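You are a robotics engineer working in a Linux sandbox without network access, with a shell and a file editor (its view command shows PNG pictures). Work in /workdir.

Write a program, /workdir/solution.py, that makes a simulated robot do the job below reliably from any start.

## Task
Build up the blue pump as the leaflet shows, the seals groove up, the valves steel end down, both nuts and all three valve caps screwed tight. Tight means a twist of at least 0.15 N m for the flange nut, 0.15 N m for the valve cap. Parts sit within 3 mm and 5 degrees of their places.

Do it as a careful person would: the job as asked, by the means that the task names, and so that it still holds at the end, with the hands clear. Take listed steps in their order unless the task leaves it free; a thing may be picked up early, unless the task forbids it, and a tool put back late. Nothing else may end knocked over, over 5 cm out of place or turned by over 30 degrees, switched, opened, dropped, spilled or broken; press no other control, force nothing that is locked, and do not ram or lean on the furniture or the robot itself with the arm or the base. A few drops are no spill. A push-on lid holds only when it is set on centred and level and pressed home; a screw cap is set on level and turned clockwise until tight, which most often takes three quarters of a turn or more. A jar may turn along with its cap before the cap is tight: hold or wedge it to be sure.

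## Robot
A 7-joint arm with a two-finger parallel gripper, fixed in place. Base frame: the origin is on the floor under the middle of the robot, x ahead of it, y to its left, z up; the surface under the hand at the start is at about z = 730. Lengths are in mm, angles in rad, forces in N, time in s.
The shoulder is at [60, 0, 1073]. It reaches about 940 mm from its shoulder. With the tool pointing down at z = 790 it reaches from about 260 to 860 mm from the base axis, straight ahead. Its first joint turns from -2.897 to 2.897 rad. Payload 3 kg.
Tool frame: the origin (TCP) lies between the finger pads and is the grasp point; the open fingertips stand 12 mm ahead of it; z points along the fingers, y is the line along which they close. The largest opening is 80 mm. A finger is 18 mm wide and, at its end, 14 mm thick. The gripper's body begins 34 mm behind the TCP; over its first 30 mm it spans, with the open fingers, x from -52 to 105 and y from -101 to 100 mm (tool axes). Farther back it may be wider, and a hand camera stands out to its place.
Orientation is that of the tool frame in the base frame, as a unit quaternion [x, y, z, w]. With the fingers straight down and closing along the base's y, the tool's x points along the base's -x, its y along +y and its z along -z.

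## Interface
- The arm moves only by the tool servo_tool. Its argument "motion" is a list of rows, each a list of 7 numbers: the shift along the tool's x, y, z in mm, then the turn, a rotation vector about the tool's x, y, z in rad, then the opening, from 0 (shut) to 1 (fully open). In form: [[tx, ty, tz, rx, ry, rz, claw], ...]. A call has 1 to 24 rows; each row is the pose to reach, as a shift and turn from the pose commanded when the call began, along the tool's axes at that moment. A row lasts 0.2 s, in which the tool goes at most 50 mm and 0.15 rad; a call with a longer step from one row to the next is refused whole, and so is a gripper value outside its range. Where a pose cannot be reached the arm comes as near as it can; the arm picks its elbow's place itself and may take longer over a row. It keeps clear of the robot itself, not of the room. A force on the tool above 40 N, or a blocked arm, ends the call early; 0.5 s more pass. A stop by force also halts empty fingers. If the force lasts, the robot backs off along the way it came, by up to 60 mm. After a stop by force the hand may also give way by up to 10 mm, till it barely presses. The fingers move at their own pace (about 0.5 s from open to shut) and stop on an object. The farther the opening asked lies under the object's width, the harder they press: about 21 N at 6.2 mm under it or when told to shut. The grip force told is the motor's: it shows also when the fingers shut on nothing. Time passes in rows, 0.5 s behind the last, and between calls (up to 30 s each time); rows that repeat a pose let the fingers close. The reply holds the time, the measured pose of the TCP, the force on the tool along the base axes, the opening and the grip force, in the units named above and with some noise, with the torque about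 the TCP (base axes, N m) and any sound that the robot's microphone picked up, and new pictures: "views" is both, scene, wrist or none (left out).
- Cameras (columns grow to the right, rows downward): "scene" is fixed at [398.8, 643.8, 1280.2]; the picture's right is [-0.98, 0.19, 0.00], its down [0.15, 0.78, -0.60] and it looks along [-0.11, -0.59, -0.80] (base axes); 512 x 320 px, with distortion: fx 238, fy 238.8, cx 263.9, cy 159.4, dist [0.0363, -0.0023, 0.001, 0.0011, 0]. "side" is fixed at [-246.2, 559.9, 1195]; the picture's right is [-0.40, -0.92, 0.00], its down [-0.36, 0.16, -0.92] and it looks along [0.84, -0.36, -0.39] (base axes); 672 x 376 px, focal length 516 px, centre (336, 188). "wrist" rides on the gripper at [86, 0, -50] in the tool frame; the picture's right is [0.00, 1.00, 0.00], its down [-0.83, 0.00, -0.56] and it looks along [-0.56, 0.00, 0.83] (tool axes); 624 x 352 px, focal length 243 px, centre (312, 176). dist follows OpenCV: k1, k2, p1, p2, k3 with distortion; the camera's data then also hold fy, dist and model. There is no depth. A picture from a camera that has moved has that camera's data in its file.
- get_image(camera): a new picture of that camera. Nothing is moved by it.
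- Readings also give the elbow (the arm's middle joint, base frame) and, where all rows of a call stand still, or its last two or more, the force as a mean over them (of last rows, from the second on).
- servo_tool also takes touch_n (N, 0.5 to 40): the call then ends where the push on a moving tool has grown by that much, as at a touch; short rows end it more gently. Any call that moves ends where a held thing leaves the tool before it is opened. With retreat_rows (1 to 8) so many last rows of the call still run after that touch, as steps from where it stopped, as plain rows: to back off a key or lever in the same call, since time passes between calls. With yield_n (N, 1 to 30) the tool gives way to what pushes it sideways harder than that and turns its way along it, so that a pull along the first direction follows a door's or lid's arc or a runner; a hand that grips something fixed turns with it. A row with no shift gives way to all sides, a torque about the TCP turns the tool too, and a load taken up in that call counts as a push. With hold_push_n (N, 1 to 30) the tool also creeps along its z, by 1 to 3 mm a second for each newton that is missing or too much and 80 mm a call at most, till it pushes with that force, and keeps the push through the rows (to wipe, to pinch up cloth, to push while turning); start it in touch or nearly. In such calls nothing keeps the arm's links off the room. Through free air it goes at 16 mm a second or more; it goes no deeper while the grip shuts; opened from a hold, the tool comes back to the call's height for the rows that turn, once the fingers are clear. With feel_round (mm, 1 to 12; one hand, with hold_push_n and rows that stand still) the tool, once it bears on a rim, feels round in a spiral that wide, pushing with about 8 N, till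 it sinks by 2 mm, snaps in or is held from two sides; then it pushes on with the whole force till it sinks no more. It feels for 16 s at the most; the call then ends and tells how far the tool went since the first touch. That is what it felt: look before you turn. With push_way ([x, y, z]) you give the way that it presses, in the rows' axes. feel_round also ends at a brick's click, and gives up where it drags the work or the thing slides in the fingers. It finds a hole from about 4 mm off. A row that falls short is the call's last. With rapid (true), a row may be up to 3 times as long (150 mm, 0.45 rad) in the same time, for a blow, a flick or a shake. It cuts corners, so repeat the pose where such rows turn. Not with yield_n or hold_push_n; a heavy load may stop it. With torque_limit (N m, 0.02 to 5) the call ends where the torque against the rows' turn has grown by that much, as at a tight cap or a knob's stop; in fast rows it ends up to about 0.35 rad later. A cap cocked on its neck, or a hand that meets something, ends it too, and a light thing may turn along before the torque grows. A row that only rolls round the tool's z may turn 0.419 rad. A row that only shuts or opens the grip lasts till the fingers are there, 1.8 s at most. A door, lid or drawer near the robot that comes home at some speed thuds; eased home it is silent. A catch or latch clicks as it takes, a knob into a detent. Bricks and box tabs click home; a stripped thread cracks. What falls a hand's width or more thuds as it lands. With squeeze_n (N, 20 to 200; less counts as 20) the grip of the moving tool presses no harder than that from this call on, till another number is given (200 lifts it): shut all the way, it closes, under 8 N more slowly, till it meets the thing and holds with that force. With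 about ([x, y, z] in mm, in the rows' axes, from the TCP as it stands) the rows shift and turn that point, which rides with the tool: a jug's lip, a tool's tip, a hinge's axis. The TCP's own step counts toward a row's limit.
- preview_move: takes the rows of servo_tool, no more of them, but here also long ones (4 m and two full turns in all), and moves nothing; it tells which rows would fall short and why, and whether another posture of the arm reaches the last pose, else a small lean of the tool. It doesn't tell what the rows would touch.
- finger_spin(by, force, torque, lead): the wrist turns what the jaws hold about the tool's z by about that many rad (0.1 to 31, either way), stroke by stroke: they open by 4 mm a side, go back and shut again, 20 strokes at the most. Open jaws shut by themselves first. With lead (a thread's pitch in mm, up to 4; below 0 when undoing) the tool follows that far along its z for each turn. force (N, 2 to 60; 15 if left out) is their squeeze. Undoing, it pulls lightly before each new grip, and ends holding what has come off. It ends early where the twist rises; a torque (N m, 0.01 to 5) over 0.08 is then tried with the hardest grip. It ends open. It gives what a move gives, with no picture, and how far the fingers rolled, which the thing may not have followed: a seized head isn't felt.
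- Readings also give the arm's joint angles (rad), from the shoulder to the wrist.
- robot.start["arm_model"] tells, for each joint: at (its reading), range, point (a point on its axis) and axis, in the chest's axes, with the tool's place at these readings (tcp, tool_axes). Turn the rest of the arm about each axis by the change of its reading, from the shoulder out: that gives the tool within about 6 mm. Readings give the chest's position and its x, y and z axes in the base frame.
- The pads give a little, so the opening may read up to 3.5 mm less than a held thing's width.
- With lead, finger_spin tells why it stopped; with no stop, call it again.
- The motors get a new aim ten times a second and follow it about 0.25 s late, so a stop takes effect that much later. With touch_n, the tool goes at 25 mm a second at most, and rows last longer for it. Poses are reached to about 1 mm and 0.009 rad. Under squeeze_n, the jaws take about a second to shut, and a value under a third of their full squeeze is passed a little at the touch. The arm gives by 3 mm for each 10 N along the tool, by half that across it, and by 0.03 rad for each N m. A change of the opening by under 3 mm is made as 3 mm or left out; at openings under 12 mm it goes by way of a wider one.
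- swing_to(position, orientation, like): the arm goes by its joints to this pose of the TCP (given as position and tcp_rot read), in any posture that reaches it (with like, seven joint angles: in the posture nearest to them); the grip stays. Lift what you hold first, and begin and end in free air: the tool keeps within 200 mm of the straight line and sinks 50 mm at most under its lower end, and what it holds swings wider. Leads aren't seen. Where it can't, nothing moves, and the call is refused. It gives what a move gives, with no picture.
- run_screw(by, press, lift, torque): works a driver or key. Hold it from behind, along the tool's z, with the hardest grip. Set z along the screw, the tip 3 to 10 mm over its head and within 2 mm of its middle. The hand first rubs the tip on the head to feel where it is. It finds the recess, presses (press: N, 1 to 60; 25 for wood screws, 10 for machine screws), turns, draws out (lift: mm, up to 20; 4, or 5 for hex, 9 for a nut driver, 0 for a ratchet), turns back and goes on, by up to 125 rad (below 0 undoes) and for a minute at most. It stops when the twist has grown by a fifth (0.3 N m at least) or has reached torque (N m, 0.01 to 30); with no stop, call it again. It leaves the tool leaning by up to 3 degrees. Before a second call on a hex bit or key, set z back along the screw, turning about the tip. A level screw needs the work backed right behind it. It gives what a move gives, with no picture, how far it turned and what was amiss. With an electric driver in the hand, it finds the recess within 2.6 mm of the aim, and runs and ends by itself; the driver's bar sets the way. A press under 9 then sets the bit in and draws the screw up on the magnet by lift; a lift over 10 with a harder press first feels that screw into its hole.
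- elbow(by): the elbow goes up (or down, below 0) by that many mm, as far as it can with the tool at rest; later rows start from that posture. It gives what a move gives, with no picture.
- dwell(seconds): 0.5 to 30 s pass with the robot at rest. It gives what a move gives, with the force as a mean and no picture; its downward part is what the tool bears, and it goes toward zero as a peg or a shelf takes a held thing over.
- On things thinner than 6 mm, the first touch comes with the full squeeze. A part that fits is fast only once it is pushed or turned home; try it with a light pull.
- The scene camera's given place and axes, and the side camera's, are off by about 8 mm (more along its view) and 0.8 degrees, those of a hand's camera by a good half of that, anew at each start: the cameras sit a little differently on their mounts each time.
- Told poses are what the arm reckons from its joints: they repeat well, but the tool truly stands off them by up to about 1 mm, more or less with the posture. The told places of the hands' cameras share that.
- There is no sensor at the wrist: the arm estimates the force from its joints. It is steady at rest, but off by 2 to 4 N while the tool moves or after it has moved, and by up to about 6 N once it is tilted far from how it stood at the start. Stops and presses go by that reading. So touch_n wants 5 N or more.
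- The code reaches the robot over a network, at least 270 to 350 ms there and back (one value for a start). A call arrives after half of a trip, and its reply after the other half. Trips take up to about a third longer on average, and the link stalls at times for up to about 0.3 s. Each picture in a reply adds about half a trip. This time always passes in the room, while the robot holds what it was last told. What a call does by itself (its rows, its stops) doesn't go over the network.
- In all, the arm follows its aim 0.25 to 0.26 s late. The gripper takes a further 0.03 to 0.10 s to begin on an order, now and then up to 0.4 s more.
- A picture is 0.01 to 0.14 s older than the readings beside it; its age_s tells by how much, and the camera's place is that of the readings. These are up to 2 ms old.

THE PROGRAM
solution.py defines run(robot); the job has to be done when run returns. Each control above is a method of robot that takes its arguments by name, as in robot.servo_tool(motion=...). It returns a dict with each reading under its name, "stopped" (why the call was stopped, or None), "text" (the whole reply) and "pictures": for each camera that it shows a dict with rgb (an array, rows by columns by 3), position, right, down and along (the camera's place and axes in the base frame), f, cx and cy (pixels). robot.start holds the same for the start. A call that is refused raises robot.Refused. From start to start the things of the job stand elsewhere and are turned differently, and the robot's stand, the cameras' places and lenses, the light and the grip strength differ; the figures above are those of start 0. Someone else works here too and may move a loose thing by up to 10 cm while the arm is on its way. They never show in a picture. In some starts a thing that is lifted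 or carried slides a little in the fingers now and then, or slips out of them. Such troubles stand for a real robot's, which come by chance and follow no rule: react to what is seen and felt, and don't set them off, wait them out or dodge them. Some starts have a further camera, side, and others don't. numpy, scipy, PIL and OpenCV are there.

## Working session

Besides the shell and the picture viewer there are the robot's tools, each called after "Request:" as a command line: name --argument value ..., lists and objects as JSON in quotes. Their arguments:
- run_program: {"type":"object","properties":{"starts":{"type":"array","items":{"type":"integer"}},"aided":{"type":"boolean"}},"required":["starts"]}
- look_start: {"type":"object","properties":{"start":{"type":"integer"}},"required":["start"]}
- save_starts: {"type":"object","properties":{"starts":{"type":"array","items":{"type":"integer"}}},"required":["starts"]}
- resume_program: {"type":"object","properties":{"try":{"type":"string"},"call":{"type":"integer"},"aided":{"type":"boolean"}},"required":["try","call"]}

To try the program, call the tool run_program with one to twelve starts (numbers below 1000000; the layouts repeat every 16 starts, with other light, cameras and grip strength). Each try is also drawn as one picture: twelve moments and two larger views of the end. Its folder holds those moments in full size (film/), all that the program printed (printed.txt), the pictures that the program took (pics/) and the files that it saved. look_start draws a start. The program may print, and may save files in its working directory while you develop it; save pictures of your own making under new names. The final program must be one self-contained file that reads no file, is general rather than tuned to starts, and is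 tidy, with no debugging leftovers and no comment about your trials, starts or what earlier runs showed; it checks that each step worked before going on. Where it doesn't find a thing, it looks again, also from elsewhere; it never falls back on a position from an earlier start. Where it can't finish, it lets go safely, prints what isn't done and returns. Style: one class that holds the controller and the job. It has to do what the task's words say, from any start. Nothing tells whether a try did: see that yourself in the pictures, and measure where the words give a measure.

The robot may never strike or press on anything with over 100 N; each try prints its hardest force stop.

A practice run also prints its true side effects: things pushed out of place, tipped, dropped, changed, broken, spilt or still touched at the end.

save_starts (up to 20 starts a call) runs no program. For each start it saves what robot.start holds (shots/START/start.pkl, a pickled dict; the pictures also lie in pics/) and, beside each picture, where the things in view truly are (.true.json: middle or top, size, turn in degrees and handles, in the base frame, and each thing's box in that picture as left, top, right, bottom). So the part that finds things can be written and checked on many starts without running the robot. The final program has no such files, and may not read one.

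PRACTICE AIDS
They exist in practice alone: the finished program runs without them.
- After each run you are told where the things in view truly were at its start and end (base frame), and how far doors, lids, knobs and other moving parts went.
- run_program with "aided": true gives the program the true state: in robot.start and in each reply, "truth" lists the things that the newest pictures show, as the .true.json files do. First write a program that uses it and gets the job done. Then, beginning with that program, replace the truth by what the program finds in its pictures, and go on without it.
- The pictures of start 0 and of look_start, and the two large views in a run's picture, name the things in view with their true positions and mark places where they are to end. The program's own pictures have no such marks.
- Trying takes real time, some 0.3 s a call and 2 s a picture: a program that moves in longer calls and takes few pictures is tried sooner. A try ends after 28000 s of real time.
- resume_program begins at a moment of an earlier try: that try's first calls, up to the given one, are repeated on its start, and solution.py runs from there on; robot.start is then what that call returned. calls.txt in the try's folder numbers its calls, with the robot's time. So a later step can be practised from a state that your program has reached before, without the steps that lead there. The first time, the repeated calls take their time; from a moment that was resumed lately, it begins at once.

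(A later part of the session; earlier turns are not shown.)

```bash
cd /workdir && ls && wc -l src/*.py && cat mk.sh mkx.sh && cat x/turn.py && grep -e TURN -e DATA -e NOGRIP -e '!!' runs/048_start*/out.txt | cut -c1-200
```

```text
__pycache__
cl.py
crops.py
devlog.py
ed.py
exp.py
fit0.py
geo.py
last.py
lib0.py
lib1.py
mk.sh
mkdev.py
mkds.py
mkih.py
mkmaps.py
mkx.sh
mont.py
o.sh
pics
rp.py
rs.py
runs
shots
slips.py
solution.py
src
src_v1
src_v2
src_v3
st.py
start0
t1.py
t10.py
t11.py
t12.py
t13.py
t14.py
t15.py
t16.py
t17.py
t18.py
t19.py
t2.py
t20.py
t21.py
t22.py
t23.py
t24.py
t25.py
t26.py
t27.py
t28.py
t29.py
t3.py
t30.py
t4.py
t5.py
t6.py
t7.py
t8.py
t9.py
v
x
zoom.py
  299 src/a_head.py
  110 src/b_arm.py
  250 src/c_cam.py
  249 src/d_see.py
   69 src/dev.py
  155 src/e_plan.py
  385 src/f_job.py
   19 src/z_tmp.py
 1536 total
cd /workdir && cat src/a_head.py src/b_arm.py src/c_cam.py src/d_see.py src/e_plan.py src/f_job.py src/dev.py > solution.py && python3 -m py_compile solution.py
cd /workdir && cat src/a_head.py src/b_arm.py src/c_cam.py src/d_see.py src/e_plan.py src/f_job.py src/dev.py x/pre.py $1 > solution.py && python3 -m py_compile solution.py
import copy
def DEV(job):
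    for K in (VALVE,NUT,CAP,DOWEL,SEAL):
        side,*rest=[k for k in FALLEN if k.upright is K]
        start=fallen(K,(180,K.grip_width+(4 if K is NUT else 0)))[0]; start.then=side
        flip=copy.copy(side); flip.tilt=math.pi-side.tilt+1e-9; flip.then=rest[0] if rest else K
        job.to_do=[(s,a) for s in STEPS for a in s.places if s.kind is K]
        thing=max([t for t in job.things if t.kind is K],key=lambda t:getattr(job.plan_grip(SimpleNamespace(kind=start,place=t.place,yaw=0)),'merit',-99))
        for n,kind in enumerate([start,flip,*rest,side] if rest else [start,side]):
            thing.kind=kind
            for _ in range(3):
                grip=job.plan_grip(thing)
                if not grip or not job.pick(thing,grip): DBG('NOGRIP',grip); break
                if job.serves(grip,kind): job.turn_over(); break
                job.set_aside(); thing=job.things[-1]
            if job.held or not grip or any(t is thing for t in job.things): break
            thing=job.things[-1]
            job.to_height(800,10)
            t=SHOW(job,_NM[K.name],'turned')
            DBG('TURN',K.name,n,'pitch',grip.lean[1],'->',t and t['tilt'],t and np.array(t['centre'][:2])-thing.place[:2])
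            if not t or math.dist(t['centre'][:2],thing.place[:2])>70: break
            thing.place=at_height(t['centre'],BENCH); a=len(_L.calls)
            job.close_views(thing.place)
            T=_true(K,thing.place) or t; thing.place=at_height(T['centre'],BENCH)
            DBG('DATA',K.name,a,len(_L.calls),T['tilt'],thing.yaw+math.pi*(n==0),*T['centre'],T['yaw'])
            want=(90,180 if rest else 0,90,0)[n]
            if abs(t['tilt']-want)>30: break
runs/048_start37/out.txt:  !! tilted 73 ('cage valve', 417.0, -247.0, 781.0, 71)
runs/048_start37/out.txt:  !! tilted 79 ('cage valve', 418.0, -244.0, 738.0, 90)
runs/048_start37/out.txt:TURN valve 0 pitch -0.44 -> 90 [-3.5  2.5]
runs/048_start37/out.txt:DATA valve 80 96 90 6.46 418.0 -244.0 738.0 100.0
runs/048_start37/out.txt:  !! tilted 120 ('cage valve', 418.0, -183.0, 780.0, 161)
runs/048_start37/out.txt:  !! tilted 126 ('cage valve', 417.0, -190.0, 742.0, 180)
runs/048_start37/out.txt:TURN valve 1 pitch -0.44 -> 180 [-0.3 -1.9]
runs/048_start37/out.txt:DATA valve 127 143 180 7.68 417.0 -190.0 742.0 -26.0
runs/048_start37/out.txt:  !! tilted 155 ('cage valve', 416.0, -189.0, 742.0, 179)
runs/048_start37/out.txt:  !! tilted 162 ('cage valve', 419.0, -246.0, 782.0, 109)
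runs/048_start37/out.txt:  !! tilted 168 ('cage valve', 427.0, -251.0, 738.0, 90)
runs/048_start37/out.txt:TURN valve 2 pitch -0.44 -> 90 [ 5.1 -5.7]
runs/048_start37/out.txt:DATA valve 169 185 90 3.32 427.0 -251.0 738.0 99.0
runs/048_start37/out.txt:  !! tilted 193 ('cage valve', 427.0, -251.0, 738.0, 91)
runs/048_start37/out.txt:  !! tilted 202 ('cage valve', 418.0, -181.0, 780.0, 20)
runs/048_start37/out.txt:TURN valve 3 pitch -0.44 -> 0 [ 0.1 -2.3]
runs/048_start37/out.txt:DATA valve 209 225 0 7.68 418.0 -190.0 742.0 68.0
runs/048_start37/out.txt:NOGRIP namespace(position=array([ 681.7 , -284.79,  746.3 ]), yaw=np.float64(8.63937979737193), lean=array([ 0.  , -0.44,  0.  ]), opening=37.2, merit=np.float64(10.5021249882
runs/048_start37/out.txt:  !! tilted 254 ('valve cap', 440.0, -260.0, 780.0, 72)
runs/048_start37/out.txt:  !! tilted 260 ('valve cap', 433.0, -264.0, 742.0, 90)
runs/048_start37/out.txt:TURN cap 0 pitch -0.44 -> 90 [-6.4  1.4]
runs/048_start37/out.txt:DATA cap 261 277 90 11.0 433.0 -264.0 742.0 0.0
runs/048_start37/out.txt:  !! tilted 297 ('valve cap', 469.0, -251.0, 783.0, 161)
runs/048_start37/out.txt:  !! tilted 303 ('valve cap', 467.0, -256.0, 739.0, 180)
runs/048_start37/out.txt:TURN cap 1 pitch -0.44 -> 180 [-0.6 -2.4]
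runs/048_start37/out.txt:DATA cap 304 320 180 7.51 467.0 -256.0 739.0 -19.0
runs/048_start37/out.txt:  !! tilted 330 ('valve cap', 468.0, -256.0, 739.0, 180)
runs/048_start37/out.txt:  !! tilted 341 ('valve cap', 440.0, -260.0, 781.0, 109)
runs/048_start37/out.txt:  !! tilted 347 ('valve cap', 438.0, -264.0, 742.0, 90)
runs/048_start37/out.txt:TURN cap 2 pitch -0.44 -> 90 [-1.6  1.2]
runs/048_start37/out.txt:DATA cap 348 364 90 7.86 438.0 -264.0 742.0 178.0
runs/048_start37/out.txt:  !! tilted 379 ('valve cap', 437.0, -264.0, 742.0, 90)
runs/048_start37/out.txt:  !! tilted 385 ('valve cap', 469.0, -249.0, 783.0, 19)
runs/048_start37/out.txt:TURN cap 3 pitch -0.44 -> 0 [-1.9 -1.9]
runs/048_start37/out.txt:DATA cap 392 408 0 7.51 466.0 -256.0 739.0 98.0
runs/048_start37/out.txt:  !! tilted 428 ('hollow dowel', 408.0, -326.0, 778.0, 71)
runs/048_start37/out.txt:  !! tilted 434 ('hollow dowel', 413.0, -326.0, 738.0, 90)
runs/048_start37/out.txt:TURN dowel 0 pitch -0.44 -> 90 [-4.7  0. ]
runs/048_start37/out.txt:DATA dowel 435 447 90 6.29 413.0 -326.0 738.0 -90.0
runs/048_start37/out.txt:  !! tilted 459 ('hollow dowel', 413.0, -326.0, 737.0, 90)
runs/048_start37/out.txt:  !! tilted 469 ('hollow dowel', 409.0, -326.0, 778.0, 161)
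runs/048_start37/out.txt:  !! tilted 475 ('hollow dowel', 412.0, -326.0, 736.0, 180)
runs/048_start37/out.txt:TURN dowel 1 pitch -0.44 -> 180 [-6.  -0.3]
runs/048_start37/out.txt:DATA dowel 476 488 180 3.15 412.0 -326.0 736.0 -9.0
runs/048_start37/out.txt:  !! tilted 505 ('cup seal', 430.0, -394.0, 779.0, 70)
runs/048_start37/out.txt:TURN seal 0 pitch -0.44 -> 0 [-22.9   8. ]
runs/048_start37/out.txt:DATA seal 512 526 0 12.22 418.0 -390.0 734.0 63.0
runs/048_start39/out.txt:  !! tilted 77 ('cage valve', 575.0, 145.0, 782.0, 71)
runs/048_start39/out.txt:  !! tilted 83 ('cage valve', 573.0, 145.0, 738.0, 90)
runs/048_start39/out.txt:TURN valve 0 pitch -0.44 -> 90 [-6.2 -1.5]
runs/048_start39/out.txt:DATA valve 84 100 90 6.63 573.0 145.0 738.0 -69.0
runs/048_start39/out.txt:  !! tilted 110 ('cage valve', 573.0, 146.0, 738.0, 90)
runs/048_start39/out.txt:  !! tilted 115 ('cage valve', 312.0, 51.0, 779.0, 161)
runs/048_start39/out.txt:  !! tilted 121 ('cage valve', 314.0, 61.0, 742.0, 180)
runs/048_start39/out.txt:TURN valve 1 pitch -0.44 -> 180 [-1.1  2.5]
runs/048_start39/out.txt:  !! reach 124 [315.0, 61.3, 905.1] [1.014, -1.014, -1.203, 3.03, -0.976, 1.014, 1.848]
runs/048_start39/out.txt:  !! reach 125 [315.0, 61.3, 905.1] [1.014, -1.012, -1.203, 3.03, -0.974, 1.014, 1.847]
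runs/048_start39/out.txt:  !! reach 127 [313.8, 61.0, 905.4] [1.044, -0.993, -1.145, 3.033, -1.021, 1.051, 1.312]
runs/048_start39/out.txt:  !! reach 128 [313.9, 60.9, 905.4] [1.044, -0.991, -1.145, 3.033, -1.021, 1.051, 1.314]
runs/048_start39/out.txt:  !! reach 130 [314.0, 61.2, 905.4] [1.058, -0.976, -1.129, 3.028, -1.021, 1.059, 0.84]
runs/048_start39/out.txt:  !! reach 131 [314.0, 61.1, 905.4] [1.058, -0.976, -1.129, 3.028, -1.021, 1.059, 0.841]
runs/048_start39/out.txt:  !! reach 133 [314.0, 61.1, 905.4] [1.058, -0.976, -1.129, 3.028, -1.021, 1.059, 0.841]
runs/048_start39/out.txt:  !! reach 134 [314.0, 61.1, 905.4] [1.058, -0.976, -1.129, 3.028, -1.021, 1.059, 0.841]
runs/048_start39/out.txt:DATA valve 122 136 180 4.36 314.0 61.0 742.0 -97.0
runs/048_start39/out.txt:  !! tilted 149 ('cage valve', 314.0, 61.0, 742.0, 179)
runs/048_start39/out.txt:  !! reach 152 [315.4, 59.1, 905.0] [1.04, -0.967, -1.127, 3.03, -1.016, 1.042, 0.927]
runs/048_start39/out.txt:  !! reach 153 [315.4, 59.1, 905.0] [1.04, -0.967, -1.127, 3.03, -1.016, 1.042, 0.927]
runs/048_start39/out.txt:  !! reach 154 [315.4, 59.1, 905.0] [1.04, -0.967, -1.127, 3.03, -1.016, 1.042, 0.927]
runs/048_start39/out.txt:  !! reach 155 [315.4, 59.1, 905.0] [1.04, -0.967, -1.127, 3.03, -1.016, 1.042, 0.927]
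runs/048_start39/out.txt:  !! reach 156 [315.4, 59.1, 905.0] [1.04, -0.967, -1.127, 3.03, -1.016, 1.042, 0.927]
runs/048_start39/out.txt:  !! reach 157 [315.4, 59.1, 905.0] [1.04, -0.967, -1.127, 3.03, -1.016, 1.042, 0.927]
runs/048_start39/out.txt:  !! reach 158 [315.4, 59.1, 905.0] [1.04, -0.967, -1.127, 3.03, -1.016, 1.042, 0.927]
runs/048_start39/out.txt:  !! tilted 159 ('cage valve', 318.0, 59.0, 902.0, 137)
runs/048_start39/out.txt:  !! reach 160 [315.5, 59.1, 904.0] [1.042, -0.963, -1.131, 3.032, -1.019, 1.037, 0.929]
runs/048_start39/out.txt:  !! reach 161 [315.5, 59.0, 904.0] [1.042, -0.963, -1.131, 3.032, -1.019, 1.037, 0.929]
runs/048_start39/out.txt:  !! sound 162 heard: thud
runs/048_start39/out.txt:  !! sound 163 heard: thud
runs/048_start39/out.txt:  !! reach 164 [314.6, 59.2, 904.7] [1.044, -0.974, -1.129, 3.033, -1.028, 1.047, 0.946]
runs/048_start39/out.txt:  !! tilted 165 ('cage valve', 174.0, 120.0, 8.0, 90)
runs/048_start39/out.txt:TURN valve 2 pitch 0.8 -> 0 [ 263.5 -143. ]
runs/048_start39/out.txt:  !! tilted 183 ('flange nut', 575.0, -288.0, 780.0, 72)
runs/048_start39/out.txt:  !! tilted 189 ('flange nut', 571.0, -295.0, 740.0, 108)
runs/048_start39/out.txt:TURN nut 0 pitch 0.8 -> 108 [ 2.8 -0.9]
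runs/048_start39/out.txt:DATA nut 190 207 108 3.84 571.0 -295.0 740.0 -86.0
runs/048_start39/out.txt:  !! tilted 216 ('flange nut', 570.0, -294.0, 740.0, 107)
runs/048_start39/out.txt:  !! tilted 224 ('flange nut', 462.0, -253.0, 780.0, 174)
runs/048_start39/out.txt:  !! tilted 230 ('flange nut', 466.0, -254.0, 737.0, 180)
runs/048_start39/out.txt:TURN nut 1 pitch 0.8 -> 180 [5.  3.7]
runs/048_start39/out.txt:DATA nut 231 248 180 1.22 466.0 -254.0 737.0 -84.0
runs/048_start39/out.txt:  !! tilted 262 ('flange nut', 562.0, -297.0, 781.0, 109)
runs/048_start39/out.txt:  !! tilted 268 ('flange nut', 563.0, -299.0, 740.0, 108)
runs/048_start39/out.txt:TURN nut 2 pitch -0.44 -> 108 [-6.5 -4.9]
runs/048_start39/out.txt:DATA nut 269 286 108 3.67 563.0 -299.0 740.0 -86.0
runs/048_start39/out.txt:  !! tilted 299 ('flange nut', 562.0, -299.0, 740.0, 107)
runs/048_start39/out.txt:  !! tilted 306 ('flange nut', 485.0, -259.0, 781.0, 37)
runs/048_start39/out.txt:TURN nut 3 pitch -0.44 -> 0 [6.  0.5]
runs/048_start39/out.txt:DATA nut 313 329 0 9.08 497.0 -262.0 737.0 -44.0
runs/048_start39/out.txt:  !! tilted 353 ('valve cap', 411.0, -274.0, 783.0, 71)
runs/048_start39/out.txt:  !! tilted 359 ('valve cap', 411.0, -282.0, 742.0, 90)
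runs/048_start39/out.txt:TURN cap 0 pitch -0.44 -> 90 [-3.8 -4.4]
runs/048_start39/out.txt:DATA cap 360 374 90 12.04 411.0 -282.0 742.0 -120.0
runs/048_start39/out.txt:  !! tilted 382 ('valve cap', 411.0, -281.0, 742.0, 90)
runs/048_start39/out.txt:  !! tilted 391 ('valve cap', 411.0, -276.0, 783.0, 161)
runs/048_start39/out.txt:  !! tilted 397 ('valve cap', 416.0, -279.0, 739.0, 180)
runs/048_start39/out.txt:TURN cap 1 pitch -0.44 -> 180 [ 1.4 -0.9]
runs/048_start39/out.txt:DATA cap 398 416 180 8.9 416.0 -279.0 739.0 -175.0
runs/048_start39/out.txt:  !! tilted 436 ('valve cap', 409.0, -273.0, 781.0, 109)
runs/048_start39/out.txt:  !! tilted 442 ('valve cap', 410.0, -279.0, 742.0, 90)
runs/048_start39/out.txt:TURN cap 2 pitch -0.44 -> 90 [-4.4 -0.9]
runs/048_start39/out.txt:DATA cap 443 457 90 8.9 410.0 -279.0 742.0 56.0
runs/048_start39/out.txt:  !! tilted 478 ('valve cap', 413.0, -276.0, 780.0, 19)
runs/048_start39/out.txt:TURN cap 3 pitch -0.44 -> 0 [ 1.5 -1.9]
runs/048_start39/out.txt:  !! reach 501 [416.3, -279.5, 862.4] [-2.852, -0.208, 2.238, 2.548, 0.34, 0.49, -3.644]
runs/048_start39/out.txt:DATA cap 485 503 0 8.9 416.0 -281.0 739.0 -1.0
runs/048_start39/out.txt:  !! tilted 524 ('hollow dowel', 571.0, -280.0, 779.0, 71)
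runs/048_start39/out.txt:  !! tilted 530 ('hollow dowel', 577.0, -278.0, 738.0, 90)
runs/048_start39/out.txt:TURN dowel 0 pitch -0.44 -> 90 [-2.2 -1.8]
runs/048_start39/out.txt:  !! reach 546 [578.0, -276.8, 852.2] [-2.859, -0.618, 2.353, 2.044, 0.639, 0.747, -3.639]
runs/048_start39/out.txt:DATA dowel 531 548 90 6.81 577.0 -278.0 738.0 -61.0
runs/048_start39/out.txt:  !! tilted 560 ('hollow dowel', 576.0, -278.0, 738.0, 90)
runs/048_start39/out.txt:  !! reach 564 [578.8, -245.3, 875.5] [-2.857, -1.52, 1.628, 1.22, 1.129, 2.229, -0.548]
runs/048_start39/out.txt:  !! reach 565 [579.3, -243.1, 856.1] [-2.859, -1.539, 1.653, 1.216, 1.143, 2.21, -0.534]
runs/048_start39/out.txt:  !! reach 566 [579.4, -242.2, 842.6] [-2.857, -1.583, 1.628, 1.211, 1.192, 2.217, -0.534]
runs/048_start39/out.txt:  !! reach 567 [579.7, -240.6, 832.5] [-2.857, -1.592, 1.642, 1.208, 1.197, 2.204, -0.538]
runs/048_start39/out.txt:  !! reach 568 [579.6, -240.2, 826.5] [-2.857, -1.62, 1.621, 1.204, 1.23, 2.215, -0.539]
runs/048_start39/out.txt:  !! reach 569 [580.0, -239.2, 821.4] [-2.857, -1.623, 1.628, 1.204, 1.236, 2.208, -0.534]
runs/048_start39/out.txt:  !! tilted 570 ('hollow dowel', 574.0, -235.0, 818.0, 160)
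runs/048_start39/out.txt:  !! reach 571 [579.0, -237.4, 781.8] [-2.857, -1.721, 1.599, 1.19, 1.342, 2.201, -0.524]
runs/048_start39/out.txt:  !! reach 572 [578.4, -236.1, 766.6] [-2.857, -1.735, 1.614, 1.183, 1.351, 2.18, -0.518]
runs/048_start39/out.txt:  !! reach 573 [578.0, -233.5, 752.6] [-2.855, -1.742, 1.642, 1.171, 1.344, 2.155, -0.517]
runs/048_start39/out.txt:  !! tilted 578 ('hollow dowel', 577.0, -233.0, 736.0, 180)
runs/048_start39/out.txt:TURN dowel 1 pitch -0.44 -> 180 [ 0.  -0.4]
runs/048_start39/out.txt:  !! reach 593 [577.3, -231.6, 795.8] [-2.861, -0.674, 2.468, 2.096, 0.728, 0.623, -3.639]
runs/048_start39/out.txt:DATA dowel 579 595 180 8.9 577.0 -233.0 736.0 -166.0
runs/048_start39/out.txt:  !! tilted 613 ('cup seal', 569.0, 143.0, 780.0, 71)
runs/048_start39/out.txt:TURN seal 0 pitch -0.44 -> 0 [-22.4  -6.7]
runs/048_start39/out.txt:DATA seal 620 636 0 6.63 605.0 126.0 734.0 -151.0
runs/048_start42/out.txt:NOGRIP namespace(position=array([ 649.81, -308.21,  746.3 ]), yaw=np.float64(8.377580409572783), lean=array([ 0.  , -0.44,  0.  ]), opening=31.6, merit=np.float64(9.1070358700
runs/048_start42/out.txt:  !! 109 [512.1, 19.9, 747.4] 25.8 stopped in row 1: the force on the tool passed its limit at 40 N (the 
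runs/048_start42/out.txt:NOGRIP namespace(position=array([511.3,  20.3, 746.3]), yaw=np.float64(1.8325957145940461), lean=array([0. , 0.8, 0. ]), opening=37.2, merit=np.float64(11.001177575413477), wo
runs/048_start42/out.txt:  !! tilted 132 ('valve cap', 586.0, 39.0, 781.0, 71)
runs/048_start42/out.txt:  !! tilted 138 ('valve cap', 588.0, 47.0, 742.0, 90)
runs/048_start42/out.txt:TURN cap 0 pitch -0.44 -> 90 [-4.3  4.7]
runs/048_start42/out.txt:DATA cap 139 156 90 6.63 588.0 47.0 742.0 -70.0
runs/048_start42/out.txt:  !! tilted 173 ('valve cap', 370.0, -351.0, 782.0, 161)
runs/048_start42/out.txt:  !! tilted 179 ('valve cap', 370.0, -356.0, 739.0, 180)
runs/048_start42/out.txt:TURN cap 1 pitch -0.44 -> 180 [ 2.7 -1.1]
runs/048_start42/out.txt:DATA cap 180 192 180 7.16 370.0 -356.0 739.0 85.0
runs/048_start42/out.txt:  !! tilted 211 ('valve cap', 586.0, 39.0, 782.0, 109)
runs/048_start42/out.txt:  !! tilted 217 ('valve cap', 591.0, 40.0, 742.0, 90)
runs/048_start42/out.txt:TURN cap 2 pitch -0.44 -> 90 [-2.1 -2.2]
runs/048_start42/out.txt:DATA cap 218 235 90 3.49 591.0 40.0 742.0 108.0
runs/048_start42/out.txt:  !! tilted 250 ('valve cap', 370.0, -351.0, 782.0, 23)
runs/048_start42/out.txt:TURN cap 3 pitch -0.44 -> 0 [-2.3 -2.4]
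runs/048_start42/out.txt:DATA cap 257 269 0 7.16 365.0 -357.0 739.0 -40.0
runs/048_start42/out.txt:  !! tilted 284 ('hollow dowel', 583.0, 38.0, 779.0, 71)
runs/048_start42/out.txt:  !! tilted 290 ('hollow dowel', 587.0, 40.0, 738.0, 90)
runs/048_start42/out.txt:TURN dowel 0 pitch -0.44 -> 90 [-5.6 -1.8]
runs/048_start42/out.txt:DATA dowel 291 308 90 6.63 587.0 40.0 738.0 -70.0
runs/048_start42/out.txt:  !! tilted 316 ('hollow dowel', 588.0, 40.0, 738.0, 90)
runs/048_start42/out.txt:  !! tilted 326 ('hollow dowel', 433.0, 55.0, 773.0, 90)
runs/048_start42/out.txt:  !! tilted 341 ('hollow dowel', 433.0, 55.0, 737.0, 90)
runs/048_start42/out.txt:  !! tilted 348 ('hollow dowel', 425.0, 51.0, 780.0, 161)
runs/048_start42/out.txt:  !! tilted 354 ('hollow dowel', 431.0, 53.0, 736.0, 180)
runs/048_start42/out.txt:TURN dowel 1 pitch -0.44 -> 180 [-2.2 -0.8]
runs/048_start42/out.txt:DATA dowel 355 372 180 3.49 431.0 53.0 736.0 -138.0
runs/048_start42/out.txt:  !! tilted 390 ('cup seal', 583.0, 38.0, 781.0, 71)
runs/048_start42/out.txt:TURN seal 0 pitch -0.44 -> 0 [-23.5  -8.1]
runs/048_start42/out.txt:DATA seal 397 414 0 6.63 570.0 34.0 734.0 43.0
runs/048_start46/out.txt:  !! tilted 79 ('cage valve', 574.0, 92.0, 783.0, 71)
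runs/048_start46/out.txt:  !! tilted 85 ('cage valve', 575.0, 89.0, 738.0, 90)
runs/048_start46/out.txt:TURN valve 0 pitch -0.44 -> 90 [-1.1  1.3]
runs/048_start46/out.txt:DATA valve 86 102 90 11.26 575.0 89.0 738.0 -166.0
runs/048_start46/out.txt:  !! tilted 123 ('cage valve', 605.0, 80.0, 772.0, 90)
runs/048_start46/out.txt:  !! tilted 143 ('cage valve', 605.0, 81.0, 738.0, 90)
runs/048_start46/out.txt:  !! tilted 149 ('cage valve', 585.0, 118.0, 779.0, 161)
runs/048_start46/out.txt:  !! tilted 155 ('cage valve', 593.0, 114.0, 742.0, 180)
runs/048_start46/out.txt:TURN valve 1 pitch 0.8 -> 180 [1.2 0.2]
runs/048_start46/out.txt:DATA valve 156 173 180 2.53 593.0 114.0 742.0 -157.0
runs/048_start46/out.txt:  !! tilted 186 ('cage valve', 592.0, 114.0, 742.0, 180)
runs/048_start46/out.txt:  !! tilted 197 ('cage valve', 575.0, 91.0, 782.0, 109)
runs/048_start46/out.txt:  !! tilted 203 ('cage valve', 576.0, 85.0, 738.0, 90)
runs/048_start46/out.txt:TURN valve 2 pitch -0.44 -> 90 [-0.6 -1.6]
runs/048_start46/out.txt:DATA valve 204 220 90 8.12 576.0 85.0 738.0 14.0
runs/048_start46/out.txt:  !! tilted 246 ('cage valve', 588.0, 121.0, 780.0, 19)
runs/048_start46/out.txt:TURN valve 3 pitch -0.44 -> 0 [ 1.2 -0.4]
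runs/048_start46/out.txt:DATA valve 253 269 0 8.29 593.0 114.0 742.0 -5.0
runs/048_start46/out.txt:  !! tilted 295 ('flange nut', 558.0, 53.0, 781.0, 71)
runs/048_start46/out.txt:  !! tilted 301 ('flange nut', 559.0, 46.0, 740.0, 108)
runs/048_start46/out.txt:TURN nut 0 pitch -0.44 -> 108 [1.  2.5]
runs/048_start46/out.txt:DATA nut 302 314 108 10.91 559.0 46.0 740.0 -159.0
runs/048_start46/out.txt:  !! tilted 324 ('flange nut', 558.0, 45.0, 740.0, 107)
runs/048_start46/out.txt:  !! tilted 332 ('flange nut', 527.0, 63.0, 780.0, 178)
runs/048_start46/out.txt:  !! tilted 338 ('flange nut', 527.0, 59.0, 737.0, 180)
runs/048_start46/out.txt:TURN nut 1 pitch -0.44 -> 180 [-3.4  0.2]
runs/048_start46/out.txt:DATA nut 339 355 180 8.46 527.0 59.0 737.0 -85.0
runs/048_start46/out.txt:  !! tilted 369 ('flange nut', 526.0, 59.0, 737.0, 179)
runs/048_start46/out.txt:  !! tilted 380 ('flange nut', 558.0, 52.0, 781.0, 109)
runs/048_start46/out.txt:  !! tilted 386 ('flange nut', 561.0, 52.0, 740.0, 108)
runs/048_start46/out.txt:TURN nut 2 pitch -0.44 -> 108 [4.1 8.4]
runs/048_start46/out.txt:DATA nut 387 399 108 7.77 561.0 52.0 740.0 151.0
runs/048_start46/out.txt:  !! tilted 408 ('flange nut', 560.0, 53.0, 740.0, 108)
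runs/048_start46/out.txt:  !! tilted 415 ('flange nut', 527.0, 64.0, 782.0, 37)
runs/048_start46/out.txt:TURN nut 3 pitch -0.44 -> 0 [-3.8  3.6]
runs/048_start46/out.txt:DATA nut 422 438 0 8.46 527.0 63.0 737.0 -84.0
runs/048_start46/out.txt:  !! tilted 455 ('valve cap', 667.0, 106.0, 782.0, 70)
runs/048_start46/out.txt:  !! tilted 461 ('valve cap', 675.0, 104.0, 742.0, 90)
runs/048_start46/out.txt:TURN cap 0 pitch -0.44 -> 90 [ 2.5 -5.8]
runs/048_start46/out.txt:DATA cap 462 480 90 13.18 675.0 104.0 742.0 124.0
runs/048_start46/out.txt:  !! tilted 495 ('valve cap', 668.0, 108.0, 781.0, 161)
runs/048_start46/out.txt:  !! tilted 501 ('valve cap', 673.0, 110.0, 739.0, 180)
runs/048_start46/out.txt:TURN cap 1 pitch -0.44 -> 180 [ 0.5 -0.4]
runs/048_start46/out.txt:DATA cap 502 520 180 10.04 673.0 110.0 739.0 -175.0
runs/048_start46/out.txt:  !! tilted 546 ('valve cap', 667.0, 107.0, 781.0, 109)
runs/048_start46/out.txt:  !! tilted 552 ('valve cap', 672.0, 107.0, 742.0, 90)
runs/048_start46/out.txt:TURN cap 2 pitch -0.44 -> 90 [-0.1 -3. ]
runs/048_start46/out.txt:DATA cap 553 571 90 10.04 672.0 107.0 742.0 122.0
runs/048_start46/out.txt:  !! tilted 589 ('valve cap', 669.0, 108.0, 782.0, 19)
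runs/048_start46/out.txt:TURN cap 3 pitch -0.44 -> 0 [3.2 2.3]
runs/048_start46/out.txt:DATA cap 596 614 0 10.04 676.0 112.0 739.0 64.0
runs/048_start46/out.txt:  !! tilted 631 ('hollow dowel', 729.0, 160.0, 781.0, 71)
runs/048_start46/out.txt:  !! tilted 637 ('hollow dowel', 731.0, 163.0, 738.0, 90)
runs/048_start46/out.txt:TURN dowel 0 pitch -0.44 -> 90 [-1. -6.]
runs/048_start46/out.txt:DATA dowel 638 655 90 7.59 731.0 163.0 738.0 165.0
runs/048_start46/out.txt:  !! tilted 668 ('hollow dowel', 731.0, 163.0, 737.0, 90)
runs/048_start46/out.txt:  !! tilted 677 ('hollow dowel', 388.0, 457.0, 780.0, 161)
runs/048_start46/out.txt:  !! tilted 683 ('hollow dowel', 391.0, 466.0, 736.0, 180)
runs/048_start46/out.txt:TURN dowel 1 pitch -0.44 -> 180 [0.3 0.7]
runs/048_start46/out.txt:DATA dowel 684 701 180 4.45 391.0 466.0 736.0 159.0
runs/048_start46/out.txt:  !! 710 [247.9, 300.8, 746.8] 25.2 stopped in row 4: the held thing left the tool; the commanded pose is 
runs/048_start46/out.txt:  !! tilted 726 ('cup seal', 310.0, 284.0, 781.0, 71)
runs/048_start46/out.txt:  !! reach 727 [299.0, 279.8, 770.5] [-1.541, -0.541, 2.576, 2.911, -0.002, -0.576, 0.721]
runs/048_start46/out.txt:  !! reach 728 [299.5, 280.5, 767.6] [-1.511, -0.562, 2.536, 2.901, -0.058, -0.567, 0.773]
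runs/048_start46/out.txt:  !! reach 729 [299.3, 280.7, 762.2] [-1.552, -0.576, 2.585, 2.892, -0.021, -0.579, 0.745]
runs/048_start46/out.txt:  !! reach 730 [299.6, 281.7, 756.5] [-1.527, -0.606, 2.562, 2.878, -0.052, -0.578, 0.787]
runs/048_start46/out.txt:TURN seal 0 pitch 0.8 -> 0 [23. 10.]
runs/048_start46/out.txt:DATA seal 737 753 0 9.86 323.0 293.0 734.0 2.0
```

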